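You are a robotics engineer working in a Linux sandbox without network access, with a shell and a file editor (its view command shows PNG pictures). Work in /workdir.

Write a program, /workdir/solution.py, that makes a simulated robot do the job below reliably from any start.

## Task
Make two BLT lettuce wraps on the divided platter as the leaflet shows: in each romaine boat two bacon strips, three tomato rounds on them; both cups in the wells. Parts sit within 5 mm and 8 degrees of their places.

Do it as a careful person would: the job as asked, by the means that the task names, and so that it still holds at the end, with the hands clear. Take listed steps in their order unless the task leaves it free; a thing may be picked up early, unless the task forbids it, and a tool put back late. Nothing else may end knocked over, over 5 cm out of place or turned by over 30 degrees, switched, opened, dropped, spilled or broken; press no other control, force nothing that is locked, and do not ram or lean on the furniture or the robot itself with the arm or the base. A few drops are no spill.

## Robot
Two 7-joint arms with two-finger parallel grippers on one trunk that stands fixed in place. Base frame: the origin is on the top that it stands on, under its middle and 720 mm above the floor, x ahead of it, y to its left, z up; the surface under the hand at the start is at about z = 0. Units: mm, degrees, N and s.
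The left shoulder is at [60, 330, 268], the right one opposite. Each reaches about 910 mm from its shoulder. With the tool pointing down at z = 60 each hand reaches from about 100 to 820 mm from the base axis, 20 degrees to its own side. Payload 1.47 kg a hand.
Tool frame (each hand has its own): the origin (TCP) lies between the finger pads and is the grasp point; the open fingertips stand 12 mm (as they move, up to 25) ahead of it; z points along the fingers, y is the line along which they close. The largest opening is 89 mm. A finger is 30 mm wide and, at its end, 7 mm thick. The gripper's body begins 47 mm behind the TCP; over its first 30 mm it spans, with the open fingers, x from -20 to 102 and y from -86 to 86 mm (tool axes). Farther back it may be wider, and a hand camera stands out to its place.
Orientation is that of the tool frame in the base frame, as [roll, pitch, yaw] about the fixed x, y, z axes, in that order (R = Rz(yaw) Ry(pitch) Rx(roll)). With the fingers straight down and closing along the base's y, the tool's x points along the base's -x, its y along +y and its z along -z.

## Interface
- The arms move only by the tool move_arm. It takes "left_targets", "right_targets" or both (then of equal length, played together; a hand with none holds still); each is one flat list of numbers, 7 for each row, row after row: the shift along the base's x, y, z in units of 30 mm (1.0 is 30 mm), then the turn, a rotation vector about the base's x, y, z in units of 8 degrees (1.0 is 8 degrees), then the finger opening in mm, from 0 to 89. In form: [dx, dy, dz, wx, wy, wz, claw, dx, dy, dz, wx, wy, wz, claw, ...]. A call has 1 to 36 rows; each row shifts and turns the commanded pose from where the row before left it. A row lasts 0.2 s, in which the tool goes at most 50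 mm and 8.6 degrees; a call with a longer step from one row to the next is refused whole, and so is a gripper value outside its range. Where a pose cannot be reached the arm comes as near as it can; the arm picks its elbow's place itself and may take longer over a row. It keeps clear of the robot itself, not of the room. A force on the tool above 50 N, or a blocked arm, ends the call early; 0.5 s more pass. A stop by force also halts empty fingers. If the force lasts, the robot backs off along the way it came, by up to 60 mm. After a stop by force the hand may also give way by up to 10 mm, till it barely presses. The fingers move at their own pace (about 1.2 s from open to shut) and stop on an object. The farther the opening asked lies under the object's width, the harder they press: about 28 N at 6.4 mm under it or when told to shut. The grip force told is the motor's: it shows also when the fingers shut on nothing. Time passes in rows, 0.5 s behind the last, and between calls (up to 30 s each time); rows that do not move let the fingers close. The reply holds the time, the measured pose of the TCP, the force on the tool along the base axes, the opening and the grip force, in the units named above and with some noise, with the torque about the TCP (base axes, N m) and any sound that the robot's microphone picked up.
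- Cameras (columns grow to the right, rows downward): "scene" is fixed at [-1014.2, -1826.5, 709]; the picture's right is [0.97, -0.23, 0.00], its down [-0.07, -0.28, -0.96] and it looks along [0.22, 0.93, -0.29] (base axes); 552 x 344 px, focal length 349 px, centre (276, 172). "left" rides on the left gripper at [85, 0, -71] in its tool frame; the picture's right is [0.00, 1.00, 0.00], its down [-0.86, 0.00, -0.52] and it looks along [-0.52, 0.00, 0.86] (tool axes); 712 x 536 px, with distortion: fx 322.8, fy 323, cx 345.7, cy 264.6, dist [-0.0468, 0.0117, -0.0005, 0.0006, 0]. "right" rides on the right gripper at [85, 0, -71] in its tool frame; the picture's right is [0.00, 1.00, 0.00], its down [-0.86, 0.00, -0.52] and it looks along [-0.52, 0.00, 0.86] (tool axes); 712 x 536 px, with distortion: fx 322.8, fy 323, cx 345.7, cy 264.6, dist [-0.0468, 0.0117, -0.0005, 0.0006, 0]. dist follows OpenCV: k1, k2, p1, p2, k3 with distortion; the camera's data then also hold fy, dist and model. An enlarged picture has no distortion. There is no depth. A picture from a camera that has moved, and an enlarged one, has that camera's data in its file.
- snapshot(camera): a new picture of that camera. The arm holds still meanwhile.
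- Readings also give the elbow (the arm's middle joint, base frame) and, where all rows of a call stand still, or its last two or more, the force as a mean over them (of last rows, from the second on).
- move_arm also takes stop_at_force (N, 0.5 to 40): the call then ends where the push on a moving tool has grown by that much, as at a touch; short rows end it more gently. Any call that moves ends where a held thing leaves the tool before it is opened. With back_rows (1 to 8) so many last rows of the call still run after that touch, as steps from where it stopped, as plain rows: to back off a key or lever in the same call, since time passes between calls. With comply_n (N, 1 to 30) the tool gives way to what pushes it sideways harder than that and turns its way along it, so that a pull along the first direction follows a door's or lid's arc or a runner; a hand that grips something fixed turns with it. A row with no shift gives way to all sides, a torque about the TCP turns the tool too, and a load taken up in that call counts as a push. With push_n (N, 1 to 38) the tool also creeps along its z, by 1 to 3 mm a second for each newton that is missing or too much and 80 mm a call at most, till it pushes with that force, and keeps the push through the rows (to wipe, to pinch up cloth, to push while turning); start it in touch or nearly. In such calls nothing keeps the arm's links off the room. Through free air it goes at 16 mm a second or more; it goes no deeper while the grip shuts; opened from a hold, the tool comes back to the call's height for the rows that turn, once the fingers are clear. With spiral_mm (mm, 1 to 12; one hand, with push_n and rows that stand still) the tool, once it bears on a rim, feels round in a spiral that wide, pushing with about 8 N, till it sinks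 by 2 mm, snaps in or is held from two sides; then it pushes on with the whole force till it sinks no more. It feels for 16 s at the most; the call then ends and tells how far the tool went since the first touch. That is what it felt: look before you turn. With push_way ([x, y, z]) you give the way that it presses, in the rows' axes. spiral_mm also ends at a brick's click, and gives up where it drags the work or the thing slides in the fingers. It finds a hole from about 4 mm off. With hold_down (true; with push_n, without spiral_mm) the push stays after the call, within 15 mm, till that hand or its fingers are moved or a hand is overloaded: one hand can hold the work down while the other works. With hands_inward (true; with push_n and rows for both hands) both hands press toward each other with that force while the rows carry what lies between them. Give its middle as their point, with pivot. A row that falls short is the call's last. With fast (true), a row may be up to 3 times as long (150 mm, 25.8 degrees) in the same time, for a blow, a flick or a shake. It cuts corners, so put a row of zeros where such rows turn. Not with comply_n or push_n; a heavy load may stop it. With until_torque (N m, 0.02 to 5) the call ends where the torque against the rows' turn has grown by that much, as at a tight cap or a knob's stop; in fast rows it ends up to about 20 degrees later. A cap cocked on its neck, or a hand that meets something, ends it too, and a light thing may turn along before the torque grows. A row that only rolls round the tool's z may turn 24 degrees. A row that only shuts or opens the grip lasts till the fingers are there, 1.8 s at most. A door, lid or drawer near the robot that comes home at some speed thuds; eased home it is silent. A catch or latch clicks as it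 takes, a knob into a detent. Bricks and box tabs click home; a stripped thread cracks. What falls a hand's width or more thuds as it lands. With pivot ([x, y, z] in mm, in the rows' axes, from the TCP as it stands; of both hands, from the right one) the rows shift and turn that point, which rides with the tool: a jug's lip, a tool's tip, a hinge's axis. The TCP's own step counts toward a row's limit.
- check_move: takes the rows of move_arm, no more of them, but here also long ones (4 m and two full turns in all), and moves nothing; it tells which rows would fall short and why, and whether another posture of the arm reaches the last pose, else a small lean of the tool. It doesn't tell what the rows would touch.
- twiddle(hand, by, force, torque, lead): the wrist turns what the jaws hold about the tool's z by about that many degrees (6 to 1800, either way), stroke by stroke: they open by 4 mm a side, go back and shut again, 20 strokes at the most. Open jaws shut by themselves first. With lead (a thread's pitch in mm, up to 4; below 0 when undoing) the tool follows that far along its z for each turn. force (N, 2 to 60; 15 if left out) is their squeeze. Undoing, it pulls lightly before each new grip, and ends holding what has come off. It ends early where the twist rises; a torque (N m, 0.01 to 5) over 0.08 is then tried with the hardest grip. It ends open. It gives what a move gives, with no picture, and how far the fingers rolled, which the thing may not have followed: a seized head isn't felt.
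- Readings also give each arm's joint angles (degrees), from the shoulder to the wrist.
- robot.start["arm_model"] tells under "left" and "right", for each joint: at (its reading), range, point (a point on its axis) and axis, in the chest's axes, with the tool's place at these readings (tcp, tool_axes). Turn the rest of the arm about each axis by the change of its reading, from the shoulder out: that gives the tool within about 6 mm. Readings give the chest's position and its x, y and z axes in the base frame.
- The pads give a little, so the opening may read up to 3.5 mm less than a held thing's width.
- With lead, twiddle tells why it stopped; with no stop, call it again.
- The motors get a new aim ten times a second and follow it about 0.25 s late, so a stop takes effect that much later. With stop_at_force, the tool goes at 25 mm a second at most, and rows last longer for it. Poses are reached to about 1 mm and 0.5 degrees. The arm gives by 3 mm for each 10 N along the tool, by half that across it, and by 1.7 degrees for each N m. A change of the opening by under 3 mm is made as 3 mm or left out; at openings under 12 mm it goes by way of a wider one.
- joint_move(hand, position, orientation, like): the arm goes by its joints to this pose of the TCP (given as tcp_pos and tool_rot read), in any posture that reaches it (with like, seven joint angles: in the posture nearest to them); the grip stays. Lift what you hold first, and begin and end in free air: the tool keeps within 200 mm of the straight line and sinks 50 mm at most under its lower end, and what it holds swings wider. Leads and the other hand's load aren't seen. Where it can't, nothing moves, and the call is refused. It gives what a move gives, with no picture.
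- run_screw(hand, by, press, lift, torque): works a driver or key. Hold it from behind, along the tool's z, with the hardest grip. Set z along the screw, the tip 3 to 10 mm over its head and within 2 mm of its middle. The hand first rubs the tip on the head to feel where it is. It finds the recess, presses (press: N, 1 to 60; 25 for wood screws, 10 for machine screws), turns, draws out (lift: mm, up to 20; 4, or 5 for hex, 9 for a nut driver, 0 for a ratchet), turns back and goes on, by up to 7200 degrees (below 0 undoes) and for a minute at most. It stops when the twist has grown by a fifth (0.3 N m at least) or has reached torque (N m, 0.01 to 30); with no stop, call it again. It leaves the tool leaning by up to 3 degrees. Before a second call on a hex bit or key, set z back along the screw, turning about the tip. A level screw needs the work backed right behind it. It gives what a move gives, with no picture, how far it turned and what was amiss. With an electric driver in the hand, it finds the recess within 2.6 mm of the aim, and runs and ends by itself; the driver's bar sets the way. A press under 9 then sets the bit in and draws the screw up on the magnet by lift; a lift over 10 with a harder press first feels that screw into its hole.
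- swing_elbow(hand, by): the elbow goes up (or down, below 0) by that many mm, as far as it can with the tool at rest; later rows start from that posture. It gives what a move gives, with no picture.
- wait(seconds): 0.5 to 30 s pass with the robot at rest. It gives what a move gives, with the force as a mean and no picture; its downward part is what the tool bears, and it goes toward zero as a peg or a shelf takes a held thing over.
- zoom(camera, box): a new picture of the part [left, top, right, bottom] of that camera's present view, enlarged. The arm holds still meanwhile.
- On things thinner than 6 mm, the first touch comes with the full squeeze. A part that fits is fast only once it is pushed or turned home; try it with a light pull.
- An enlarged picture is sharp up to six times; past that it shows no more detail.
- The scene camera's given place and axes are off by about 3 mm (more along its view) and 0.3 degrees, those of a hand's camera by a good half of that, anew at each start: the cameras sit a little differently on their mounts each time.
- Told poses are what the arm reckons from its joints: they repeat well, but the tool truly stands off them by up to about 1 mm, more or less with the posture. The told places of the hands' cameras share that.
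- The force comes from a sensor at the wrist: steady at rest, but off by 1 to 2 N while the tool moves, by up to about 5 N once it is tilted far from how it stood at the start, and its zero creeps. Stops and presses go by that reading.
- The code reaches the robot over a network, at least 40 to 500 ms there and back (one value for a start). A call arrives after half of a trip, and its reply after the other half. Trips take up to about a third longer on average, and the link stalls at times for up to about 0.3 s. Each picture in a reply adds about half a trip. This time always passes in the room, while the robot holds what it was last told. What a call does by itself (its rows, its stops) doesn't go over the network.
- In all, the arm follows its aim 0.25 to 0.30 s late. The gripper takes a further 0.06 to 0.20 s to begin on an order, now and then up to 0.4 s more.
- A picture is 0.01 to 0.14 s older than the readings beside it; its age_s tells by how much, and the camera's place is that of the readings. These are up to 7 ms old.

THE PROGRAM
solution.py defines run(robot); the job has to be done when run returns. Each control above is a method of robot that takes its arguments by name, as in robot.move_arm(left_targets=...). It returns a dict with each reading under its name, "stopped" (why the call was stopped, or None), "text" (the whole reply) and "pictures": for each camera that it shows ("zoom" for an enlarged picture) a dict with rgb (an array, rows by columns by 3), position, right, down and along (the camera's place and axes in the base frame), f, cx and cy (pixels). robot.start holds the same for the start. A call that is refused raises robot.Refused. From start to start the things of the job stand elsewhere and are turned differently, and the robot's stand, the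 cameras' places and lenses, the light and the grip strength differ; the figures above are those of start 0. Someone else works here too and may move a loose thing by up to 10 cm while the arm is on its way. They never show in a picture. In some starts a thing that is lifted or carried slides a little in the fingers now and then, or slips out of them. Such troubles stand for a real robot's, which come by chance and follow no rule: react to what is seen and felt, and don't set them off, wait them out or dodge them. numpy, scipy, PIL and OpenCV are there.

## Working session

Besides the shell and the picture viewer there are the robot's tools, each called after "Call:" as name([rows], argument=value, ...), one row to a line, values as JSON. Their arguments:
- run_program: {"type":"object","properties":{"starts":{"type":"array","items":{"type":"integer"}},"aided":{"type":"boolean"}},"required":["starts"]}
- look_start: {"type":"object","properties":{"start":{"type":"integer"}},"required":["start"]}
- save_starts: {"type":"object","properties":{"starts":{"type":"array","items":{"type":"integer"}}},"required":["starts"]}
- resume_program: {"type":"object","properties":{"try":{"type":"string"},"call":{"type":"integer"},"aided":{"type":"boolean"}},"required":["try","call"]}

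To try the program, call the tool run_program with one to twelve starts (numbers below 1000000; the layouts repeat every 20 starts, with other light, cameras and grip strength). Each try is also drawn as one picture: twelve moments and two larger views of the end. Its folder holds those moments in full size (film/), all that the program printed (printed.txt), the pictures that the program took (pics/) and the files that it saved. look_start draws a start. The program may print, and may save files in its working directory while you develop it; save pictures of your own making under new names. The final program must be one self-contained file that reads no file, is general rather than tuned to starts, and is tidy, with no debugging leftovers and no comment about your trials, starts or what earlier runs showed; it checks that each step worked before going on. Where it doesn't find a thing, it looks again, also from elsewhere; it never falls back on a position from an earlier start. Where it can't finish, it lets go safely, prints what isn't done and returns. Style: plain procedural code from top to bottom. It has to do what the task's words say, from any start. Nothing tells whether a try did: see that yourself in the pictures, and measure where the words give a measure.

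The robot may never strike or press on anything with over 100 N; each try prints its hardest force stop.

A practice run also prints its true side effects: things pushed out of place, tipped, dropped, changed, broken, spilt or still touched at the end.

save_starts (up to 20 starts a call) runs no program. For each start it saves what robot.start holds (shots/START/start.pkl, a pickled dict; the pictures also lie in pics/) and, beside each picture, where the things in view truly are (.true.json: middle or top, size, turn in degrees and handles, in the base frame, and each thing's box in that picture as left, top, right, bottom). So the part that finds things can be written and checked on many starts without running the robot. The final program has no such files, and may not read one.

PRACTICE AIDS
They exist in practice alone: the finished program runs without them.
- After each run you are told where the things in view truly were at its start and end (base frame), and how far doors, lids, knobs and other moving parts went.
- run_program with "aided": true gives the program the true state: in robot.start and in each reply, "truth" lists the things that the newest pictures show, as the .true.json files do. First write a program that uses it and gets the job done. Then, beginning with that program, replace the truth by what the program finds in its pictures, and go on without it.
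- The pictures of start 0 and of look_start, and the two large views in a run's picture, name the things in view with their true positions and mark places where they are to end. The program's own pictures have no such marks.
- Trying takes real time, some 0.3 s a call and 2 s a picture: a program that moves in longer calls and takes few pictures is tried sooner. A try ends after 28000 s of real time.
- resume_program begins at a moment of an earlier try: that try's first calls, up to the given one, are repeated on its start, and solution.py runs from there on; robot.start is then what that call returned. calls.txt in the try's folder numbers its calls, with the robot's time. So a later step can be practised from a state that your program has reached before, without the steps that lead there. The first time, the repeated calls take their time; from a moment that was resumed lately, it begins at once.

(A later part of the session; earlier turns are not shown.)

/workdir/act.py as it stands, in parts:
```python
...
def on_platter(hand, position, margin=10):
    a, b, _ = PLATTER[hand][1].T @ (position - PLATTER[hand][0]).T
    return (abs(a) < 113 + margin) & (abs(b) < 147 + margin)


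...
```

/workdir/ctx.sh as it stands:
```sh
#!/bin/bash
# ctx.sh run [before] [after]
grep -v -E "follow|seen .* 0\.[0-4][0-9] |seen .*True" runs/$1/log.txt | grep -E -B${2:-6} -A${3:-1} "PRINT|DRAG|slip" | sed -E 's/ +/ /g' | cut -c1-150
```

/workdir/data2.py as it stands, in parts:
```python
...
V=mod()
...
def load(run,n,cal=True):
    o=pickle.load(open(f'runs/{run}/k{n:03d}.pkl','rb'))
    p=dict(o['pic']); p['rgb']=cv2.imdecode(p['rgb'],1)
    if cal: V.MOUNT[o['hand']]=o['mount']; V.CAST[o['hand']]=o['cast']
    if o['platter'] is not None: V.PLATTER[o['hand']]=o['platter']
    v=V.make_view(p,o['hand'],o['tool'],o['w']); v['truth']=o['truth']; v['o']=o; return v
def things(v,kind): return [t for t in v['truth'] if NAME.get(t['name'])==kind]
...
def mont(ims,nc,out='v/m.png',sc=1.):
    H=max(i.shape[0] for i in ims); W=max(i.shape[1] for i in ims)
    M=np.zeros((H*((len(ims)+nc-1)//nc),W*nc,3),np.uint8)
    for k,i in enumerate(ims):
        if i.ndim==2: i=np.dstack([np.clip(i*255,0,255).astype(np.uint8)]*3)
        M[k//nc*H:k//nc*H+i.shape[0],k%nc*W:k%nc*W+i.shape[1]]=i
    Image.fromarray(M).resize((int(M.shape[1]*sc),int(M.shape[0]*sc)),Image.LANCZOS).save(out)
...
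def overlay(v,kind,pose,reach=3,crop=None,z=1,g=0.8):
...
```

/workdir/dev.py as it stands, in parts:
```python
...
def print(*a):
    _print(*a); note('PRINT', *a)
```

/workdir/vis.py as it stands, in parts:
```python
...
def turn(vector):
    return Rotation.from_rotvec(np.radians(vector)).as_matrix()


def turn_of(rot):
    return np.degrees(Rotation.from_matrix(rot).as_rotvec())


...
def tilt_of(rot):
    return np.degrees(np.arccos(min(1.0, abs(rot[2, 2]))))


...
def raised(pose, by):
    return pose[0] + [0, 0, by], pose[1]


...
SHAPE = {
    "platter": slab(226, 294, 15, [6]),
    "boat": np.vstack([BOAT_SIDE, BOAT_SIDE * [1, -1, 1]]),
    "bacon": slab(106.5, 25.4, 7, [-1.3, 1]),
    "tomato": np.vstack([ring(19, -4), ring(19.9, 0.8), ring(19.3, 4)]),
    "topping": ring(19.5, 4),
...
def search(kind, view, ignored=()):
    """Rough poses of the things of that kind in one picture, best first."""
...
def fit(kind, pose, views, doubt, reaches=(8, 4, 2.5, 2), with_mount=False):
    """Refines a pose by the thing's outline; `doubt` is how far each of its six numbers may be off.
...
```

```bash
cd /workdir && echo ==117; ./ctx.sh 025_start117; echo ==105;  ./ctx.sh 025_start105 9; echo; for s in 104 100 114; do echo == $s; ./ctx.sh 025_start$s 2 2 | head -20; done
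```

```text
==117
 23.0 #4 calibrated right [285.3 -99.3 7.0] h-0 t0 0.99 [0.7 -0.5 1.3 -0.1 0.1 0.0]
 41.3 #7 calibrated left [284.6 -100.6 7.0] h-0 t0 1.00 [0.1 1.6 0.9 -0.1 -0.1 -0.0]
 45.6 #8 seen boat [395.1 359.0 20.6] h-149 t5 0.80 False
 45.6 #8 seen boat [331.7 180.4 21.0] h1 t3 0.87 False
 45.6 #8 PICK boat [331.7 180.4 21.0] h1 t3 181.21
 49.9 #9 measured boat [331.7 180.4 21.2] h1 t4 0.01 | err [-14.3 -45.6 0.2] t0
 49.9 #9 PRINT boat: the boat isn't where it was seen
 58.3 #11 seen boat [345.4 225.8 20.9] h1 t4 0.88 False
--
 125.8 #20 grip boat 76.50 77.90 3.50
 125.8 #21 held boat [-56.7 0.7 15.6] [-5.7 1.6] 0.74 3.50 | err [-1.6 -0.4 -0.4] t7
 135.6 #22 held boat [-56.8 0.6 18.3] [-5.7 2.9] 0.86 2.70 | err [2.2 -0.5 -2.8] t1
 139.4 #23 held boat [-56.9 0.7 19.3] [-5.8 3.2] 0.86 3.50 | err [2.5 -0.4 -2.5] t1
 143.7 #23 down False [0.4 -0.4 -1.7] [0.1 -0.2 -0.2] [70 2 -7 155 -0 16 -117]
 153.7 #24 placed boat (0, 96, 12) [-3.8 -1.0 -0.0] -0.48 1.73 0.75 | err [-1.2 -0.6 0.0] t0 TRUE [-3.0 -1.0 0.0] y-90
 153.7 #24 PRINT boat: the boat doesn't sit in its place
 155.7 #25 seen boat [281.3 -5.9 20.6] h-2 t3 0.73 False
--
 469.2 #78 measured tomato [173.7 -514.1 13.6] h-3 t2 1.00 | err [1.7 -0.1 1.6] t0
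 475.6 #78 ground 8.8 True
 480.0 #78 grip tomato 38.50 38.90 0.00
 480.0 #79 held tomato [-0.2 0.7 20.4] [-0.7 0.6] 1.00 0.00 | err [1.9 -1.3 0.5] t0
 484.9 #79 short right [191.2 -417.3 73.5] [246.3 -72.5 72.4] [14 -116 -74 181 -73 116 -16]
 486.0 #79 short right [194.4 -408.5 74.7] [246.3 -72.5 72.4] [18 -115 -73 181 -72 116 -11]
 486.0 #79 PRINT tomato: the arm fell short
 496.4 #80 seen tomato [257.1 -340.1 12.0] h0 t1 1.00 False
--
 513.9 #83 measured tomato [171.7 -514.4 9.9] h-1 t3 1.00 | err [-0.3 -0.4 -2.1] t0
 519.1 #83 ground 9.1 True
 523.5 #83 grip tomato 38.50 38.90 0.00
 523.5 #84 held tomato [0.1 0.5 23.0] [-0.5 -3.1] 0.98 0.00 | err [-1.0 -0.2 -2.0] t0
 528.7 #84 short right [190.1 -417.1 75.8] [246.0 -72.7 75.0] [14 -116 -73 181 -72 116 55]
 529.8 #84 short right [192.9 -408.4 77.2] [246.0 -72.7 75.0] [17 -116 -72 181 -71 116 56]
 529.8 #84 PRINT tomato: the arm fell short
 539.0 #85 seen tomato [257.1 -339.9 12.1] h-0 t1 1.00 False
--
 557.9 #88 measured tomato [173.9 -514.0 13.5] h-4 t2 1.00 | err [0.9 0.0 1.5] t0
 563.7 #88 ground 8.7 True
 567.9 #88 grip tomato 38.50 38.90 0.80
 567.9 #89 held tomato [-1.3 0.2 20.4] [-0.7 -0.7] 1.00 0.80 | err [0.9 -0.4 0.5] t0
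 572.8 #89 short right [191.8 -416.1 73.4] [247.4 -73.0 72.4] [14 -116 -74 181 -73 116 -47]
 573.9 #89 short right [194.2 -407.4 74.3] [247.4 -73.0 72.4] [18 -116 -73 181 -72 116 -41]
 573.9 #89 PRINT tomato: the arm fell short
 584.4 #90 seen tomato [257.3 -340.1 12.1] h-0 t1 1.00 False
--
 588.5 #91 seen tomato [193.2 -360.2 12.1] h0 t5 1.00 False
 588.5 #91 PICK tomato [195.1 -409.2 12.1] h0 t3 170
 590.7 #91 posture right True [47 -63 -43 145 -37 90 24]
 598.7 #92 measured tomato [193.3 -409.7 8.7] h1 t3 1.00 | err [-1.7 0.3 -3.3] t0
 602.1 #93 measured tomato [194.2 -410.4 10.3] h-0 t2 1.00 | err [-0.8 -0.4 -1.7] t0
 605.6 #93 ground 16.2 True
 605.6 #93 PRINT tomato: a finger met the tomato or its neighbour
 610.4 #93 posture right False [-72 -12 34 124 -172 -66 149]
--
 928.5 #134 ground 8.6 True
 933.0 #134 grip tomato 38.50 38.90 0.10
 933.0 #135 held tomato [0.5 0.7 20.6] [1.8 -1.0] 0.98 0.10 | err [1.0 -1.2 0.3] t0
 933.0 #135 spot [264.0 -399.7] 59.18
 938.3 #136 held tomato [0.5 0.7 20.6] [1.8 -1.0] 0.00 0.00 | err [6.1 -57.4 38.9] t0
 940.5 #137 held tomato [0.5 0.7 20.6] [1.8 -1.0] 0.00 0.00 | err [6.2 -57.1 74.7] t0
 942.5 #137 PRINT tomato: the tomato isn't between the fingers
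 946.4 #137 posture right False [-98 -27 59 126 -156 -71 135]
--
1098.4 #162 seen sauce [297.0 -182.8 23.2] h-0 t4 0.50 False
1098.4 #162 PICK sauce [177.8 192.1 23.2] h-0 t1 170
1100.7 #162 posture left True [33 -33 -8 143 -5 70 27]
1109.5 #163 measured sauce [178.7 192.1 24.8] h-0 t1 1.00 | err [-0.3 0.1 -0.2] t0
1112.4 #164 measured sauce [178.9 192.1 25.1] h-0 t1 1.00 | err [-0.1 0.1 0.1] t0
1120.5 #164 grip sauce 53.00 54.10 2.90
1120.5 #164 PRINT sauce: the fingers have no proper hold on the sauce
1129.5 #164 posture left False [95 -13 -39 124 171 -67 -130]
==105
 80.0 #15 PICK boat [410.2 423.1 21.0] h-92 t6 -92.30
 85.0 #16 measured boat [410.2 424.2 18.7] h-92 t5 0.88 | err [-0.8 0.2 -1.3] t4
 87.4 #17 measured boat [410.2 424.1 18.7] h-92 t5 0.85 | err [-0.8 0.1 -1.3] t4
 96.5 #17 grip boat 76.50 78.80 4.40
 96.5 #18 held boat [-57.0 0.3 15.5] [0.4 1.6] 0.71 4.40 | err [-0.6 -1.2 -1.3] t4
 106.5 #19 held boat [-56.9 0.8 17.7] [-0.0 4.8] 0.77 3.50 | err [-0.4 -0.5 -2.7] t2
 111.3 #20 held boat [-56.9 1.0 18.5] [-0.3 5.0] 0.83 3.90 | err [0.5 0.7 -3.4] t3
 114.7 #20 down False [-0.0 0.3 -0.8] [0.0 0.0 0.0] [74 1 -21 155 -9 20 -119]
 123.8 #21 placed boat (0, 96, 12) [-3.8 0.0 -0.0] -0.09 1.94 0.81 | err [-2.1 0.7 -0.1] t0 TRUE [-3.0 0.0 0.0] y-90
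 123.8 #21 PRINT boat: the boat doesn't sit in its place
 125.3 #22 seen boat [330.9 45.6 20.7] h-1 t3 0.71 False

== 104
== 100
== 114
 778.3 #125 posture left True [3 -28 -17 138 -8 68 -9]
 786.8 #126 measured sauce [208.4 308.7 19.0] h-1 t8 0.33 | err [1.4 2.7 -4.0] t21
 786.8 #126 PRINT sauce: the sauce isn't where it was seen
 791.3 #126 posture left False [108 27 -121 126 -156 -71 105]
 804.7 #128 seen sauce [210.3 306.2 23.3] h-1 t3 0.56 False
--
 807.4 #128 posture left True [2 -42 2 149 1 73 3]
 816.1 #129 measured sauce [212.6 306.6 25.4] h-1 t3 0.33 | err [5.6 0.6 2.4] t21
 816.1 #129 PRINT sauce: the sauce isn't where it was seen
 820.6 #129 posture left False [41 -11 -28 124 175 -66 -144]
 833.0 #131 seen sauce [210.0 306.3 23.3] h-0 t3 0.50 False
--
 845.4 #134 posture left True [-4 -27 -11 139 -5 68 -12]
 853.5 #135 measured sauce [209.7 308.8 19.7] h-0 t8 0.33 | err [2.7 2.8 -3.3] t21
 853.5 #135 PRINT sauce: the sauce isn't where it was seen
 857.9 #135 posture left False [105 29 -120 125 -154 -72 133]
 870.4 #137 seen sauce [210.1 306.8 23.3] h-1 t3 0.51 False
--
 881.7 #140 posture left True [-4 -27 -11 138 -5 68 -11]
 889.8 #141 measured sauce [208.7 308.6 20.2] h-1 t12 0.49 | err [1.7 2.6 -2.8] t21
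```

```bash
cd /workdir && cat > t.py <<'E'
from data2 import *
ims=[]
for run,n in (('025_start114',123),('025_start114',125),('025_start114',126),('025_start114',128),('025_start114',129),('025_start114',141),('025_start114',135),('025_start114',137)):
    v=load(run,n)
    t=things(v,'sauce')
    c=np.array([207,306,23.])
    g=(c,V.turn([0,-21,0]))
    pose,q=V.fit('sauce',g,[v],[10,10,2,8,8,8]); print(q,pose[0],V.turn_of(pose[1]),t[0] if t else None)
    ims.append(overlay(v,'sauce',pose,2,crop=200,z=4))
mont(ims,4)
E
python3 t.py
```

```text
0.8888888888888888 [206.00481993 305.72472361  23.11138188] [  0.28866095 -22.06610697  -0.38025149] {'name': 'special sauce cup', 'centre': [207.0, 306.0, 23.0], 'size': [56.0, 56.0, 33.0], 'yaw': -103.0, 'tilt': 21, 'foot_top_z': [-5.0, 50.0]}
0.86 [205.06904261 305.63044671  23.06776439] [ -0.29242667 -20.46883429   0.07492025] {'name': 'special sauce cup', 'centre': [207.0, 306.0, 23.0], 'size': [56.0, 56.0, 33.0], 'yaw': -103.0, 'tilt': 21, 'foot_top_z': [-5.0, 50.0]}
1.0 [205.84381187 305.24312771  23.79193146] [ -0.29647083 -21.17224956   0.38676496] {'name': 'special sauce cup', 'centre': [207.0, 306.0, 23.0], 'size': [56.0, 56.0, 33.0], 'yaw': -103.0, 'tilt': 21, 'foot_top_z': [-5.0, 50.0]}
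1.0 [205.98330981 305.3800286   23.12902066] [ -0.07697729 -22.0284886    0.21078315] {'name': 'special sauce cup', 'centre': [207.0, 306.0, 23.0], 'size': [56.0, 56.0, 33.0], 'yaw': -103.0, 'tilt': 21, 'foot_top_z': [-5.0, 50.0]}
1.0 [205.94955621 305.28372069  23.72700164] [ 1.76855266e-02 -2.12729584e+01  1.45742296e-01] {'name': 'special sauce cup', 'centre': [207.0, 306.0, 23.0], 'size': [56.0, 56.0, 33.0], 'yaw': -103.0, 'tilt': 21, 'foot_top_z': [-5.0, 50.0]}
0.9861111111111112 [206.2312944  305.23973872  23.65044728] [ 1.07011312e-01 -2.12957883e+01 -5.32657989e-03] {'name': 'special sauce cup', 'centre': [207.0, 306.0, 23.0], 'size': [56.0, 56.0, 33.0], 'yaw': -103.0, 'tilt': 21, 'foot_top_z': [-5.0, 50.0]}
1.0 [205.96886288 305.07702934  23.7480035 ] [ -0.0524723  -21.4594664   -0.32867224] {'name': 'special sauce cup', 'centre': [207.0, 306.0, 23.0], 'size': [56.0, 56.0, 33.0], 'yaw': -103.0, 'tilt': 21, 'foot_top_z': [-5.0, 50.0]}
1.0 [205.88800849 305.44332483  23.11368614] [ -0.15847453 -21.91536048   0.05271031] {'name': 'special sauce cup', 'centre': [207.0, 306.0, 23.0], 'size': [56.0, 56.0, 33.0], 'yaw': -103.0, 'tilt': 21, 'foot_top_z': [-5.0, 50.0]}
```

View /workdir/v/m.png

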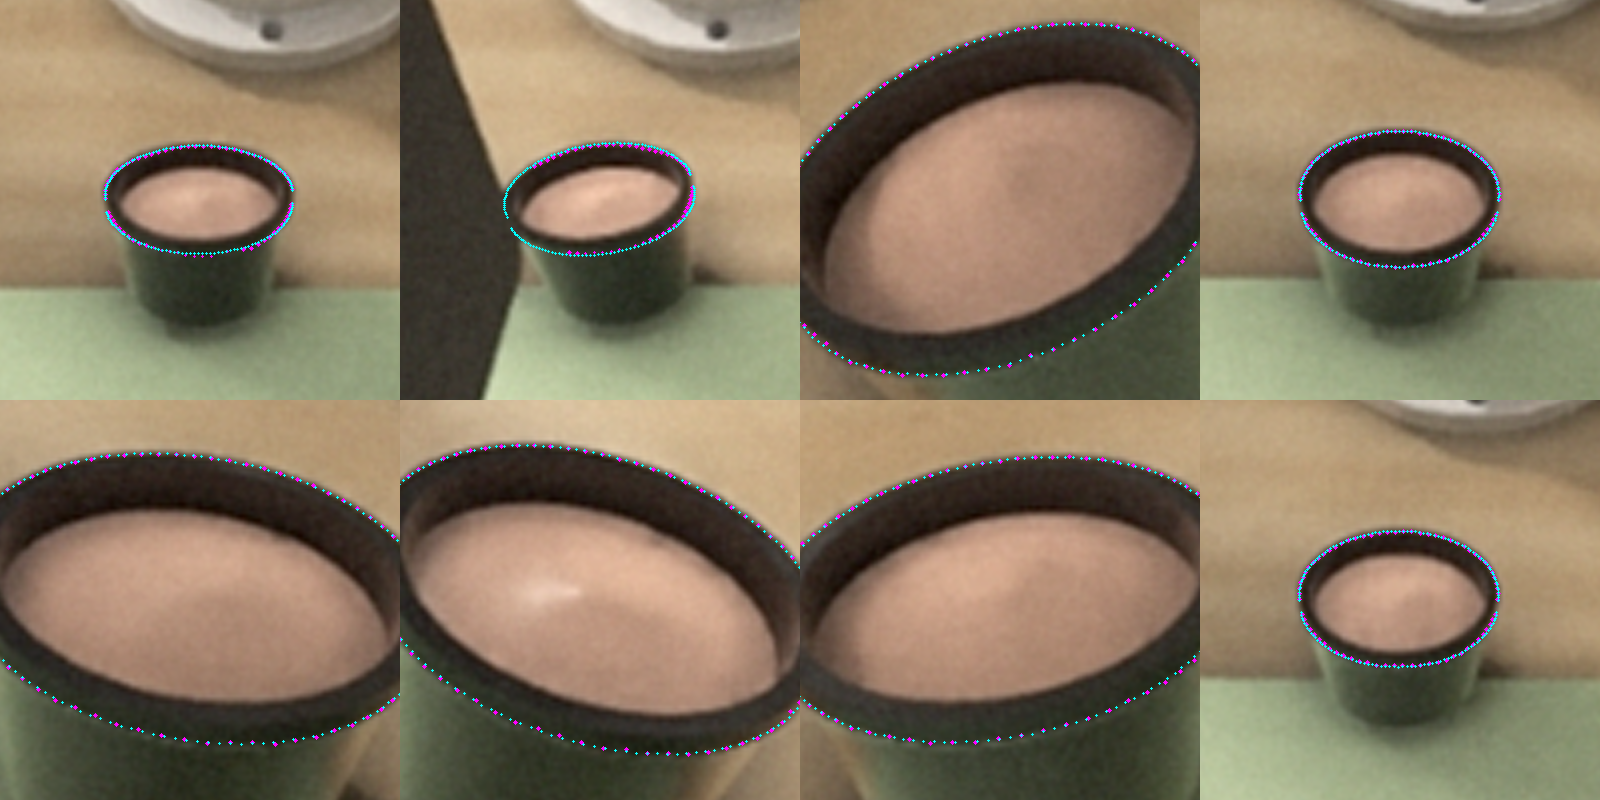

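```bash
cd /workdir && cat > t.py <<'E'
from data2 import *
import re,sys,time,collections
def multi(kind,rough,view):
    doubt=[10,10,2,8,8,8]
    out=[V.fit(kind,rough,[view],doubt,reaches=(12,6,3,2))]
    if kind not in V.LONG and 0.2<out[0][1]<0.9:
        top=np.array([0,0,V.SHAPE[kind][:,2].max()])
        for tip in ([20,0,0],[-20,0,0],[0,20,0],[0,-20,0]):
            rot=V.turn(tip)
            out.append(V.fit(kind,(rough[0]+(top-rot@top)*[1,1,0],rot),[view],doubt,reaches=(8,4,2.5,2)))
    return out
res=collections.defaultdict(list)
t0=time.time()
for run in sorted(glob.glob('runs/025_*')):
    run=run[5:]
    seen=sorted({(int(m.group(1)),m.group(2)) for m in re.finditer(r'#(\d+) +seen (\w+)',open(f'runs/{run}/log.txt').read())})
    for n,kind in seen:
        if kind in V.LONG or (kind=='tomato' and n%3): continue
        v=load(run,n); T=things(v,kind)
        for rough in V.search(kind,v):
            o=multi(kind,rough,v); best=max(o,key=lambda a:a[1])
            d=[np.linalg.norm(best[0][0][:2]-t['centre'][:2]) for t in T]
            if d and min(d)<15:
                t=T[int(np.argmin(d))]
                res[kind,True].append((o[0][1],best[1],V.tilt_of(o[0][0][1]),V.tilt_of(best[0][1]),t['tilt'],min(d),run,n))
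            else: res[kind,False].append((o[0][1],best[1],best[0][0].round(),run,n))
print(time.time()-t0)
for (k,tr),L in sorted(res.items()):
    print(k,tr,len(L))
    if tr:
        for r in sorted(L,key=lambda r:r[0])[:10]: print('   %.2f %.2f tilt %.0f %.0f true %d d %.1f'%r[:6],*r[6:])
        print('  worst tilt');
        for r in sorted(L,key=lambda r:-abs(r[3]-r[4]))[:4]: print('   %.2f %.2f tilt %.0f %.0f true %d d %.1f'%r[:6],*r[6:])
    else:
        for r in sorted(L,key=lambda r:-r[1])[:8]: print('   %.2f %.2f'%r[:2],*r[2:])
E
python3 t.py; grep -n -E "tomato" runs/025_start102/log.txt | sed -n '/DRAG/,$p' | head -0; awk '$1>480 && $1<640' runs/025_start102/log.txt | grep -E "PICK|ground|grip|spot|placed" | cut -c1-140
```

```text
88.49287128448486
pickle True 11
   0.98 0.98 tilt 1 1 true 0 d 1.5 025_start100 110
   1.00 1.00 tilt 1 1 true 0 d 2.0 025_start102 119
   1.00 1.00 tilt 0 0 true 0 d 2.8 025_start104 110
   1.00 1.00 tilt 22 22 true 23 d 1.7 025_start105 113
   1.00 1.00 tilt 0 0 true 0 d 2.4 025_start105 118
   1.00 1.00 tilt 1 1 true 0 d 2.4 025_start111 116
   1.00 1.00 tilt 22 22 true 22 d 3.2 025_start114 110
   1.00 1.00 tilt 0 0 true 0 d 2.6 025_start114 115
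   1.00 1.00 tilt 1 1 true 0 d 1.8 025_start115 112
   1.00 1.00 tilt 1 1 true 0 d 1.6 025_start115 117
  worst tilt
   1.00 1.00 tilt 1 1 true 0 d 1.8 025_start115 112
   1.00 1.00 tilt 1 1 true 0 d 2.3 025_start117 154
   1.00 1.00 tilt 22 22 true 23 d 1.7 025_start105 113
   0.98 0.98 tilt 1 1 true 0 d 1.5 025_start100 110
sauce False 457
   0.55 0.61 [296.  70.  23.] 025_start111 129
   0.40 0.59 [ 295. -194.   23.] 025_start117 171
   0.42 0.58 [244.   2.  23.] 025_start100 123
   0.49 0.58 [297.  70.  23.] 025_start111 124
   0.57 0.57 [ 343. -123.   23.] 025_start102 132
   0.55 0.56 [295.  67.  23.] 025_start105 126
   0.48 0.56 [ 348. -131.   23.] 025_start102 127
   0.45 0.55 [249.  19.  23.] 025_start117 162
sauce True 41
   0.43 0.93 tilt 6 22 true 21 d 0.9 025_start114 132
   0.43 0.88 tilt 7 22 true 21 d 0.5 025_start114 163
   0.44 0.89 tilt 10 22 true 21 d 0.8 025_start114 124
   0.46 0.88 tilt 6 22 true 21 d 0.8 025_start114 123
   0.46 0.96 tilt 6 22 true 21 d 0.9 025_start114 153
   0.47 0.92 tilt 7 22 true 21 d 1.2 025_start114 138
   0.47 0.93 tilt 7 22 true 21 d 1.2 025_start114 162
   0.48 0.86 tilt 10 22 true 21 d 0.7 025_start114 154
   0.48 0.87 tilt 8 22 true 21 d 0.7 025_start114 133
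   0.49 0.89 tilt 5 22 true 21 d 1.3 025_start114 147
  worst tilt
   0.56 0.56 tilt 3 3 true 21 d 3.4 025_start114 143
   0.56 0.56 tilt 3 3 true 21 d 2.9 025_start114 158
   0.51 0.51 tilt 3 3 true 21 d 3.2 025_start114 137
   0.53 0.53 tilt 4 4 true 21 d 2.8 025_start114 146
tomato False 143
   0.53 0.68 [ 568. -139.   12.] 025_start111 102
   0.54 0.65 [ 519. -160.   12.] 025_start117 90
   0.28 0.60 [373.  28.  12.] 025_start104 102
   0.52 0.59 [ 511. -245.   12.] 025_start117 138
   0.24 0.58 [320. -16.  12.] 025_start100 66
   0.40 0.56 [562. -41.  12.] 025_start111 102
   0.42 0.54 [ 510. -245.   12.] 025_start117 90
   0.35 0.51 [375.  30.  12.] 025_start104 66
tomato True 156
   0.07 0.07 tilt 1 1 true 0 d 13.9 025_start102 111
   0.11 0.11 tilt 1 1 true 0 d 8.1 025_start114 78
   0.12 0.12 tilt 1 1 true 0 d 9.1 025_start114 102
   0.13 0.13 tilt 1 1 true 0 d 11.5 025_start111 66
   0.14 0.14 tilt 1 1 true 0 d 9.7 025_start100 90
   0.14 0.14 tilt 2 2 true 0 d 8.8 025_start115 99
   0.18 0.18 tilt 3 3 true 0 d 7.3 025_start115 87
   0.19 0.19 tilt 2 2 true 0 d 8.3 025_start111 87
   0.20 0.20 tilt 4 4 true 0 d 8.8 025_start100 78
   0.46 0.46 tilt 7 7 true 0 d 2.7 025_start114 90
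  worst tilt
   0.82 0.86 tilt 4 18 true 0 d 3.2 025_start114 90
   0.81 0.87 tilt 10 17 true 0 d 2.5 025_start114 66
   0.56 0.72 tilt 3 17 true 0 d 1.1 025_start105 105
   0.64 0.72 tilt 4 16 true 0 d 3.7 025_start117 132
 496.3 #92 PICK tomato [326.6 -306.8 12.0] h-0 t5 230
 506.8 #94 ground 8.0 True
 511.1 #94 grip tomato 38.50 38.60 0.40
 522.6 #99 PICK tomato [326.8 -308.0 12.0] h0 t3 120
 533.7 #101 ground 8.0 True
 537.3 #101 grip tomato 38.50 39.40 0.20
 554.1 #105 placed tomato (3, -96, 10) [-0.6 1.3 0.0] 0.00 0.74 1.00 | err [1.2 -0.4 0.1] t0 TRUE [-1.0 1.0 0.0] y-13
 556.4 #106 PICK tomato [213.0 -296.1 12.0] h0 t6 170
 574.1 #108 ground 0.5 True
 577.5 #108 grip tomato 38.50 39.40 1.10
 577.5 #109 spot [270.0 -283.1] 58.48
 601.6 #111 PICK tomato [272.2 -283.2 12.1] h-0 t4 180
 611.6 #113 ground 8.2 True
 615.0 #113 grip tomato 38.50 38.60 1.10
 629.5 #117 placed tomato (-38, -96, 10) [-0.7 0.3 0.0] -0.00 1.84 1.00 | err [1.1 -0.3 0.1] t0 TRUE [-1.0 0.0 0.0] y-89
 630.9 #118 placed boat (0, -96, 12) [0.3 -0.0 -0.0] 0.39 1.13 0.78 | err [1.1 0.4 0.1] t0 TRUE [0.0 -1.0 0.0] y-91
 630.9 #118 placed boat (0, 96, 12) [1.3 -2.1 -0.1] -2.55 1.91 0.71 | err [1.2 -0.8 -0.1] t0 TRUE [1.0 -2.0 0.0] y-91
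 630.9 #118 placed tomato (44, 96, 10) [1.7 -1.2 0.0] 0.00 0.62 0.99 | err [0.6 -0.8 -0.1] t0 TRUE [2.0 -1.0 0.0] y82
 630.9 #118 placed tomato (3, 96, 10) [0.2 -1.5 0.0] -0.02 0.83 0.97 | err [1.1 -1.1 -0.1] t0 TRUE [0.0 -1.0 0.0] y-149
 630.9 #118 placed tomato (-38, 96, 10) [-0.1 -0.7 0.0] 0.04 4.09 0.97 | err [1.7 -0.3 -0.1] t0 TRUE [-1.0 -1.0 0.0] y37
 630.9 #118 placed tomato (44, -96, 10) [2.4 -0.2 0.0] -0.03 1.26 1.00 | err [0.2 0.2 0.1] t0 TRUE [3.0 -1.0 0.0] y-162
 630.9 #118 placed tomato (3, -96, 10) [-0.8 1.5 0.0] -0.01 0.93 1.00 | err [1.0 -0.1 0.1] t0 TRUE [-1.0 1.0 0.0] y-13
 630.9 #118 placed tomato (-38, -96, 10) [-0.9 0.3 0.0] -0.13 2.65 1.00 | err [0.9 -0.3 0.1] t0 TRUE [-1.0 0.0 0.0] y-89
 636.9 #119 PICK pickle [246.5 171.7 22.1] h0 t1 230
```

```bash
cd /workdir && python3 - <<'E'
import glob,re
for run in sorted(glob.glob('runs/02[345]_*')):
    L=open(run+'/log.txt').read().split('\n')
    out={'tomato':[], 'bacon':[], 'boat':[]}
    for i,l in enumerate(L):
        m=re.search(r'grip (tomato|bacon|boat) (\S+) (\S+) (\S+)',l)
        if m:
            nxt=[x for x in L[i+1:i+7] if 'held' in x][:2]
            f=[re.search(r'(\d\.\d\d) (-?\d+\.\d\d)( \||$)',x) for x in nxt]
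            ok=len(f)>1 and float(f[1].group(1))>0.5
            out[m.group(1)].append('%s/%s/%s%s'%(m.group(3)[:4],m.group(4)[:3],f[1].group(2)[:3] if len(f)>1 else '-','' if ok else '!!'))
    print(run); 
    for k in out: print('  ',k,' '.join(out[k]))
E
grep -E "tomato" runs/020_start26/log.txt | head -30 | cut -c1-160; sed -n 1,40p exg.py
```

```text
runs/023_start12
   tomato 39.3/0.3/0.2 38.9/0.9/0.5 39.3/0.8/0.6 39.3/1.0/0.5 39.3/0.7/0.2 38.9/0.3/0.0!! 39.3/0.7/0.8 39.3/0.1/0.7
   bacon 26.9/3.0/2.9 26.9/2.2/2.6 26.9/1.4/1.5 26.9/1.3/2.1
   boat 79.2/4.7/3.9 79.2/4.8/4.1
runs/023_start26
   tomato 39.2/0.8/0.3 39.2/0.6/0.4 39.2/0.1/0.1 38.7/0.6/0.4 38.7/0.3/0.5 39.2/0.6/0.6 39.2/0.0/0.4
   bacon 26.9/1.6/1.7 26.9/2.2/2.5 26.9/2.1/1.8 26.9/2.3/2.2
   boat 78.7/4.9/4.2 78.7/5.0/4.5
runs/023_start61
   tomato 39.2/0.3/0.4 38.9/0.1/0.1!! 39.2/0.6/0.9 38.9/0.4/0.6 39.2/0.7/1.0 39.2/0.9/1.0 38.1/0.0/0.0!! 36.7/1.5/1.0 38.1/0.2/0.0!! 37.3/0.2/0.5 38.9/0.1/0.1!! 38.9/0.1/0.0!! 38.1/0.2/0.1!! 36.7/1.0/0.6 38.1/0.0/0.0!! 36.7/0.0/0.0!!
   bacon 26.7/0.9/1.0 26.7/0.7/0.5 26.7/2.7/1.9 26.7/0.8/1.3
   boat 78.3/5.5/4.9 74.8/0.0/-!! 77.5/4.4/4.0 78.3/9.4/8.2 78.3/3.7/3.6
runs/023_start78
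   tomato 39.3/0.7/0.5 39.3/0.2/0.1 39.3/0.4/0.1 38.7/0.0/0.0!! 38.7/0.6/0.9 39.3/0.2/0.7 38.7/0.1/0.0!! 38.1/0.6/1.4 38.1/0.0/0.1!! 36.9/1.2/1.2 39.3/0.9/0.2 37.5/0.1/0.0!! 36.9/0.0/0.0!! 36.3/0.0/0.0!!
   bacon 26.7/1.7/2.0 26.7/1.9/1.6 26.7/1.3/1.4 26.7/1.7/1.9
   boat 78.9/6.3/4.9 79.2/4.9/4.8
runs/024_start61
   tomato 38.9/1.4/0.7
   bacon 
   boat 
runs/024_start78
   tomato 38.7/0.8/1.0
   bacon 
   boat 
runs/025_start100
   tomato 39.3/0.8/1.0 38.7/1.3/0.9 39.3/0.3/1.0 39.3/0.5/1.0 38.7/0.0/0.6 39.3/0.4/0.5 39.3/0.7/0.5 39.3/1.2/0.8 39.3/0.8/0.4
   bacon 26.7/1.7/2.3 26.7/2.1/2.9 26.7/1.8/1.8 26.7/2.1/2.2
   boat 78.9/6.4/5.4 78.9/4.2/4.6
runs/025_start102
   tomato 38.6/1.1/1.1 39.4/0.1/0.6 39.4/0.4/1.0 39.4/0.4/0.7 38.6/0.7/0.3 38.6/0.4/0.1!! 39.4/0.2/0.4 39.4/1.1/0.7 38.6/1.1/0.5
   bacon 26.9/2.6/2.4 26.9/2.8/2.8 26.9/2.1/2.5 26.9/2.3/2.4
   boat 78.0/3.1/2.7 78.0/3.6/4.2
runs/025_start104
   tomato 39.2/0.3/0.5 38.7/0.9/0.5 38.7/0.3/0.9 39.2/0.1/0.1 38.7/0.4/0.8 39.2/0.0/0.2 39.2/0.4/0.4 39.2/0.4/0.4 38.7/0.2/0.7
   bacon 26.9/1.6/1.8 26.9/1.2/1.4 26.9/2.7/2.2 26.9/1.2/0.8
   boat 78.7/5.9/4.7 78.4/6.1/4.5
runs/025_start105
   tomato 39.2/0.6/0.6 39.2/0.4/0.4 38.8/0.6/0.7 38.4/0.7/0.1 39.2/0.3/0.6 39.2/0.5/0.9 39.2/0.3/0.5 39.2/0.3/0.5
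   bacon 26.8/2.1/1.9 26.8/1.7/1.4 26.8/1.6/1.3 26.8/0.6/1.1
   boat 78.8/4.3/4.3 78.8/4.4/3.5 78.4/5.0/4.6
runs/025_start111
   tomato 39.3/0.3/0.4 39.3/0.4/0.5 39.3/1.2/0.5 38.7/0.0/0.0!! 39.3/0.8/0.5 39.3/0.6/0.2 39.3/0.4/0.6 38.7/0.5/0.5 39.3/1.1/0.9
   bacon 26.8/2.5/2.2 26.8/1.1/1.3 26.8/3.2/2.6 26.8/2.2/2.0
   boat 78.8/6.1/5.0 78.0/4.4/3.5
runs/025_start114
   tomato 39.2/0.8/0.7 39.2/0.5/0.1 38.9/0.9/0.8 39.2/0.7/0.1 38.9/0.6/1.1 38.9/0.2/0.5 39.2/0.6/0.2 39.2/0.8/0.3 39.2/0.6/0.4
   bacon 26.6/2.2/2.4 26.6/2.4/2.3 26.6/1.9/2.1 26.6/1.6/2.9
   boat 79.2/4.9/4.0 78.8/4.7/3.9
runs/025_start115
   tomato 38.9/0.1/0.0!! 38.9/0.1/0.5 38.9/0.4/0.6 38.9/1.2/0.4 39.1/0.1/0.6 38.9/0.5/0.0 38.9/1.0/0.5 39.1/1.0/1.0 39.1/0.2/0.4
   bacon 26.9/2.1/2.6 26.9/2.5/2.1 26.9/1.9/2.1 26.9/1.0/1.7
   boat 79.1/5.1/5.3 78.9/5.5/4.5
runs/025_start117
   tomato 39.3/1.0/0.1 39.3/0.8/0.3 38.9/0.0/-!! 38.9/0.0/-!! 38.9/0.8/-!! 38.9/1.3/0.5 39.3/0.2/0.5 38.9/0.4/0.3 38.9/0.7/0.6 39.3/0.3/1.1 39.3/0.0/0.1 38.9/0.1/0.0!! 39.3/0.8/1.3 39.3/1.6/0.6
   bacon 26.7/1.0/2.0 26.7/2.4/1.8 26.7/2.7/2.6 26.7/2.3/2.4
   boat 78.5/5.5/4.8 77.9/3.5/2.7 77.9/3.8/3.3
tomato 41.5 38 1.3s:38.4/0.4,38.4/1.0 2.1s:38.1/0.9!,38.1/1.2 1.3s:38.4/0.5,38.4/1.0 1.3s:40.3/0.0,38.1/1.3 1.4s:38.4/0.7,38.4/1.3 1.3s:40.3/0.1,38.4/0.9 1.3s:3
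tomato 41.5 36.6 1.6s:36.8/1.3,36.8/1.0 1.0s:37.1/1.2,37.1/0.9 1.2s:36.5/2.0,36.5/1.5 1.0s:37.1/1.4,36.8/0.9 1.0s:36.5/7.6,36.8/1.5 2.0s:37.1/1.7,37.1/1.4 1.1s:
tomato 41 37.6 0.8s:36.5/9.4,37.6/1.5 1.4s:38.1/0.9,37.6/1.2 1.7s:41.3/0.4!,37.6/0.8 1.7s:38.1/0.3!,38.1/0.9 1.5s:32.8/0.1,38.4/0.8 0.8s:37.6/0.9,37.6/0.7 2.2s:
tomato 43 38 1.0s:38.1/1.1,38.1/0.6 1.0s:38.4/0.5,38.1/0.6 1.9s:38.4/1.0!,38.1/0.5 1.0s:36.8/7.4,38.4/0.4 1.7s:38.4/0.4!,38.4/0.9 1.1s:36.0/11.9,38.7/0.3 1.0s:3
tomato 42 38.5 1.4s:39.2/0.7,39.2/0.7 1.3s:38.4/1.3,38.4/1.2 1.3s:38.7/0.5,38.7/1.3 1.3s:38.7/0.5,38.7/0.5 1.4s:39.2/0.7,39.2/0.1 1.3s:38.4/1.2,38.4/1.3 1.4s:38

def run(robot):
    ROBOT.update(robot=robot, reply=robot.start, left=89, right=89)
    h='right'
    travel(h,(np.array([370.,-350,280]),pointing_down(180,15)))
    T=robot.snapshot(camera=h)['truth']
    def s(o): return '%.1f/%.1f%s'%(o['right_gripper_width'],o['right_finger_force'],'!' if o['stopped'] else '')
    def out(*a): open('log.txt','a').write(' '.join(map(str,a))+'\n')
    def seq(w0,w):
        o=robot.move_arm(right_targets=[0,0,0,0,0,0,w0]); t=o['t']
        o=robot.move_arm(right_targets=[0,0,0,0,0,0,w]); b=robot.wait(seconds=0.5)
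        ROBOT['reply']=b; ROBOT[h]=w
        return '%.1fs:'%(o['t']-t)+s(o)+','+s(b)
    B=[t for t in T if t['name']=='crisp bacon strip']
    M=[t for t in T if t['name']=='roma tomato round' and t['tilt']<3 and radius(h,np.array(t['centre']))>205]
    jobs=[('bacon',t,c) for t,c in zip(B,[(36,25.5),(30,25.5),(31,25.0),(30,26.2)])]+[('tomato',t,c) for t,c in zip(M,[(41.5,38),(41.5,36.6),(41,37.6),(43,38),(42,38.5)])]
    for kind,t,(w0,w) in jobs:
      try:
        c=np.array(t['centre'],float)
        if kind=='bacon': yaw=min((t['yaw']+90,t['yaw']+270),key=lambda y:abs(twist(h,(c,pointing_down(y)))))
        else:
            O=[np.array(o['centre'][:2]) for o in T if o is not t and o['name'] in('roma tomato round','crisp bacon strip')]
            yaw=max(range(120,241,10),key=lambda y:min(np.linalg.norm(o-c[:2]-sg*30*turn([0,0,y])[:2,1]) for o in O for sg in(1,-1)))
        g=(c,pointing_down(yaw)); z0=c[2]-HALF_HEIGHT[kind]
        travel(h,with_tips_at(g,OPEN[kind],90),opening=OPEN[kind])
        move(h,with_tips_at(g,OPEN[kind],z0+12),step=15)
        move(h,with_tips_at(g,OPEN[kind],z0-3),step=1,touch=2)
        move(h,raised(tool(h),1.4))
        out(kind,w0,w,*[seq(w0,w) for k in range(11)])
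        robot.wait(seconds=2)
        p=tool(h)
        move(h,raised(p,10),step=5); move(h,raised(p,50),(p[0]+[40,60,50],p[1]),raised(p,50),step=30)
        ROBOT['reply']=robot.wait(seconds=8)
        u=min(robot.snapshot(camera=h)['truth'],key=lambda u:np.linalg.norm(c+[0,0,50]-u['centre'])+1000*(u['name']!=t['name']))
        out('   held',np.round(u['centre']-c-tool(h)[0]+p[0],1),u['tilt'],s(ROBOT['reply']))
        move(h,raised(p,10),raised(p,1),step=8); set_fingers(h,OPEN[kind]); move(h,raised(p,40))
      except Setback as e:
        out('   SETBACK',e); set_fingers(h,OPEN[kind]); rise(h,100)
```

```bash
cd /workdir && python3 - <<'E'
import glob,re
for run in sorted(glob.glob('runs/02[35]_*')):
    L=open(run+'/log.txt').read().split('\n')
    for i,l in enumerate(L):
        if ' down ' in l and 'held boat' in L[i-1]:
            p=[x for x in L[i+1:i+8] if 'placed boat' in x][:1]
            h=re.search(r'held boat (\[.*?\]) (\[.*?\]) (\S+).*err (\[.*?\])',L[i-1])
            d=re.search(r'down (\w+) (\[.*?\]) .* (-?\d+)\]$',l)
            q=re.search(r'\) (\[.*?\]) (\S+) \S+ (\S+) \| err (\[.*?\]).*TRUE (.*)',p[0]) if p else None
            print(run[5:],'held',*h.groups(),'| J7',d.group(3),d.group(1),'| meas',*(q.groups() if q else ()))
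E
grep -h calibrated runs/025*/log.txt | grep left | cut -c10-
```

```text
023_start12 held [55.5 -0.2 18.3] [-2.0 1.3] 0.87 [-1.6 -0.7 -1.4] | J7 54 False | meas [-1.6 -1.6 0.0] -0.22 0.86 [-2.0 -1.3 0.0] [-1.0 -2.0 0.0] y-90
023_start12 held [-57.5 -0.2 18.0] [1.3 3.7] 0.85 [0.5 -0.8 -0.7] | J7 -76 True | meas [-2.0 -0.9 -0.0] -1.30 0.86 [-1.8 -1.6 -0.0] [-1.0 -1.0 0.0] y-91
023_start26 held [56.0 -0.6 17.8] [1.4 -2.3] 0.83 [-0.3 1.2 -0.9] | J7 66 False | meas [-0.9 -0.5 -0.0] 0.22 0.85 [-0.7 0.9 -0.0] [-1.0 -1.0 0.0] y-90
023_start26 held [56.0 -0.6 16.4] [-1.8 -1.5] 0.84 [-0.2 0.6 -2.2] | J7 49 False | meas [-0.9 -0.3 -0.0] -0.50 0.85 [-1.1 1.1 0.0] [0.0 -1.0 0.0] y-91
023_start61 held [55.5 -1.3 14.9] [1.5 20.9] 0.77 [3.1 0.4 0.7] | J7 76 False | meas [-3.4 -1.0 -0.0] 1.52 0.85 [0.8 0.6 0.1] [-3.0 -1.0 0.0] y-89
023_start61 held [56.1 0.1 18.3] [1.5 -1.8] 0.69 [3.5 0.6 0.4] | J7 84 True | meas [-2.6 0.7 -0.0] 0.86 0.87 [0.5 0.3 0.1] [-2.0 1.0 0.0] y-89
023_start61 held [-56.8 1.1 13.8] [-7.3 4.9] 0.76 [0.6 -1.2 -1.1] | J7 -106 False | meas [-3.0 1.0 -0.0] 2.00 0.82 [-0.2 1.5 -0.1] [-2.0 0.0 0.0] y-88
023_start78 held [55.6 -0.1 18.2] [2.5 -1.8] 0.79 [1.7 -0.5 -1.7] | J7 56 True | meas [-0.9 0.1 0.0] 0.31 0.83 [0.7 -0.2 0.0] [-1.0 0.0 0.0] y-90
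023_start78 held [55.3 -0.4 17.6] [1.9 -1.4] 0.80 [1.2 0.6 -1.3] | J7 90 False | meas [-1.2 -1.3 -0.0] -0.31 0.86 [0.5 -0.6 -0.0] [-1.0 -1.0 0.0] y-90
025_start100 held [54.7 0.2 18.8] [2.9 -0.7] 0.86 [1.6 0.4 -2.3] | J7 75 False | meas [-1.4 -0.1 -0.0] 0.04 0.86 [0.5 0.4 -0.0] [-1.0 -1.0 0.0] y-90
025_start100 held [55.1 -0.4 15.1] [4.2 -0.1] 0.85 [-1.1 1.0 -2.5] | J7 56 True | meas [0.3 -1.1 -0.0] -0.95 0.85 [-0.4 -0.6 -0.0] [1.0 -1.0 0.0] y-91
025_start102 held [56.1 0.3 17.5] [-2.0 0.5] 0.77 [0.8 -0.2 -1.8] | J7 66 False | meas [-0.1 0.9 -0.0] 0.02 0.82 [0.7 -0.5 0.1] [0.0 1.0 0.0] y-90
025_start102 held [55.3 -0.1 17.5] [-1.5 -2.8] 0.83 [-0.3 0.4 -2.7] | J7 51 True | meas [0.6 -1.0 -0.0] -1.58 0.82 [0.5 -0.3 -0.2] [1.0 -1.0 0.0] y-91
025_start104 held [56.1 0.0 17.7] [-2.8 0.6] 0.83 [1.0 0.1 -2.1] | J7 72 False | meas [-2.4 -0.3 -0.0] -0.55 0.84 [-0.7 -0.6 0.1] [-2.0 -1.0 0.0] y-91
025_start104 held [55.4 0.1 17.1] [-2.2 0.6] 0.80 [-1.5 0.1 -2.6] | J7 52 False | meas [0.1 -0.9 -0.0] -1.26 0.83 [-1.8 -1.1 -0.1] [1.0 -1.0 0.0] y-91
025_start105 held [56.8 -0.1 17.4] [2.0 2.0] 0.82 [-1.7 1.1 -2.8] | J7 76 False | meas [-0.6 -0.6 -0.0] -0.17 0.86 [-0.6 1.0 0.0] [-1.0 -1.0 0.0] y-90
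025_start105 held [-56.9 1.0 18.5] [-0.3 5.0] 0.83 [0.5 0.7 -3.4] | J7 -119 False | meas [-3.8 0.0 -0.0] -0.09 0.81 [-2.1 0.7 -0.1] [-3.0 0.0 0.0] y-90
025_start105 held [56.1 -0.6 17.4] [-1.3 -2.5] 0.82 [-1.3 1.0 -2.7] | J7 52 False | meas [-1.0 0.4 -0.0] -0.56 0.82 [-2.4 1.1 -0.1] [0.0 0.0 0.0] y-90
025_start111 held [55.3 -0.1 19.1] [3.5 -2.3] 0.83 [0.4 0.9 -2.0] | J7 81 True | meas [-1.3 -0.9 -0.0] 0.52 0.84 [-0.5 0.5 -0.0] [-1.0 -1.0 0.0] y-90
025_start111 held [54.9 1.0 14.9] [0.8 14.1] 0.81 [-0.0 1.8 -1.1] | J7 62 False | meas [-1.9 -0.4 -0.0] -2.87 0.85 [-1.2 0.0 0.0] [-1.0 0.0 0.0] y-93
025_start114 held [56.3 -0.1 18.6] [3.4 -1.8] 0.87 [0.8 0.2 -1.1] | J7 78 True | meas [-1.0 -1.3 0.0] -0.10 0.84 [-1.1 -0.7 0.0] [-1.0 -1.0 0.0] y-90
025_start114 held [56.5 -0.2 15.4] [0.1 -0.6] 0.77 [0.2 0.5 -0.1] | J7 46 True | meas [-1.9 -0.4 -0.0] -0.86 0.85 [-1.6 0.2 -0.0] [-1.0 -1.0 0.0] y-91
025_start115 held [55.3 -0.2 18.3] [3.1 -2.2] 0.83 [1.6 0.2 -2.3] | J7 81 True | meas [-2.3 -0.2 -0.0] 0.40 0.85 [-0.2 0.3 -0.0] [-2.0 -1.0 0.0] y-90
025_start115 held [54.9 -0.2 17.9] [-2.4 -1.1] 0.77 [-0.5 -0.1 -2.4] | J7 34 False | meas [-1.5 -0.3 -0.0] -0.83 0.82 [-1.9 0.2 0.0] [0.0 -1.0 0.0] y-91
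025_start117 held [55.2 0.3 17.5] [2.1 -0.7] 0.88 [-0.2 0.8 -2.3] | J7 68 False | meas [-0.2 -1.2 -0.0] -0.64 0.85 [-0.6 -0.8 -0.0] [0.0 -1.0 0.0] y-91
025_start117 held [-56.9 0.7 19.3] [-5.8 3.2] 0.86 [2.5 -0.4 -2.5] | J7 -117 False | meas [-3.8 -1.0 -0.0] -0.48 0.75 [-1.2 -0.6 0.0] [-3.0 -1.0 0.0] y-90
025_start117 held [56.8 -0.6 15.8] [-0.7 0.0] 0.79 [0.1 0.7 -1.6] | J7 65 False | meas [-0.7 -0.4 -0.0] -0.99 0.78 [-1.0 -0.0 0.0] [0.0 -1.0 0.0] y-91
 calibrated left [285.6 -100.5 7.0] h0 t0 1.00 [-0.1 -0.5 -1.0 0.1 -0.1 -0.0]
 calibrated left [335.8 -50.4 7.0] h-0 t0 0.99 [2.2 -0.6 0.0 0.1 -0.1 -0.1]
 calibrated left [334.4 -51.3 7.0] h0 t0 0.99 [-0.2 -0.9 1.6 -0.0 -0.1 -0.0]
 calibrated left [333.8 -49.4 7.0] h0 t0 0.99 [0.4 -1.1 -0.7 0.0 0.0 0.0]
 calibrated left [334.8 -49.5 7.0] h0 t0 1.00 [1.8 -0.0 2.8 -0.0 0.0 -0.0]
 calibrated left [334.1 -0.5 7.0] h-0 t0 0.94 [1.5 0.2 5.3 -0.1 0.0 -0.0]
 calibrated left [334.8 49.5 7.0] h0 t0 0.99 [-0.1 -0.4 0.6 0.1 0.1 0.0]
 calibrated left [284.6 -100.6 7.0] h-0 t0 1.00 [0.1 1.6 0.9 -0.1 -0.1 -0.0]
```

```bash
cd /workdir && cat > t.py <<'E'
from data2 import *
import re,sys,time,collections
R=[];F=[];H=[]
for run in sorted(glob.glob('runs/025_*')):
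    run=run[5:]; log=open(f'runs/{run}/log.txt').read()
    H+=[float(m.group(1)) for m in re.finditer(r'held tomato .*\] (\d\.\d\d) .*err \[-?\d\.',log)]
    ns=collections.Counter(int(m.group(1)) for m in re.finditer(r'#(\d+) placed tomato',log))
    for n in [n for n in ns if ns[n]>3][:2]+[n for n in ns if ns[n]==1][1::3]:
        v=load(run,n); T=[t for t in things(v,'tomato') if t['centre'][2]>15]; got=set()
        for rough in V.search('tomato',v):
            if not V.on_platter(v['hand'],rough[0]): continue
            a=V.fit('tomato',rough,[v],[10,10,2,8,8,8],reaches=(12,6,3,2)); b=V.fit('topping',V.raised(rough,5),[v],[10,10,2,8,8,8],reaches=(12,6,3,2))
            d=[np.linalg.norm(rough[0][:2]-t['centre'][:2]) for t in T]
            if min(d)<12:
                t=T[int(np.argmin(d))]; got.add(int(np.argmin(d)))
                R.append((a[1],np.linalg.norm((a[0][0]-t['centre'])[:2]),V.tilt_of(a[0][1]),b[1],np.linalg.norm((b[0][0]-t['centre'])[:2]),V.tilt_of(b[0][1])))
            else: F.append((a[1],b[1]))
        if len(got)<len(T): print('missed',run,n,len(T)-len(got))
np.set_printoptions(precision=2,suppress=True)
R=np.array(R);print(len(R));print(np.percentile(R,[0,5,25,50,75,95,100],axis=0)); F=np.array(F); print(len(F),F.max(0) if len(F) else 0)
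print(np.sort(H)[:12])
E
python3 t.py
```

```text
missed 025_start104 65 1
missed 025_start117 75 1
150
[[ 0.19  0.61  0.32  0.88  0.03  0.07]
 [ 0.68  1.22  0.98  0.94  0.38  0.36]
 [ 0.78  1.95  2.11  1.    0.74  0.9 ]
 [ 0.82  2.62  3.36  1.    1.1   1.4 ]
 [ 0.89  3.11  4.83  1.    1.53  2.52]
 [ 0.95  4.06  8.01  1.    1.94  3.95]
 [ 0.99  4.67 10.71  1.    2.55  5.14]]
1 [0.78 1.  ]
[0.   0.   0.65 0.68 0.72 0.73 0.74 0.74 0.75 0.76 0.77 0.78]
```

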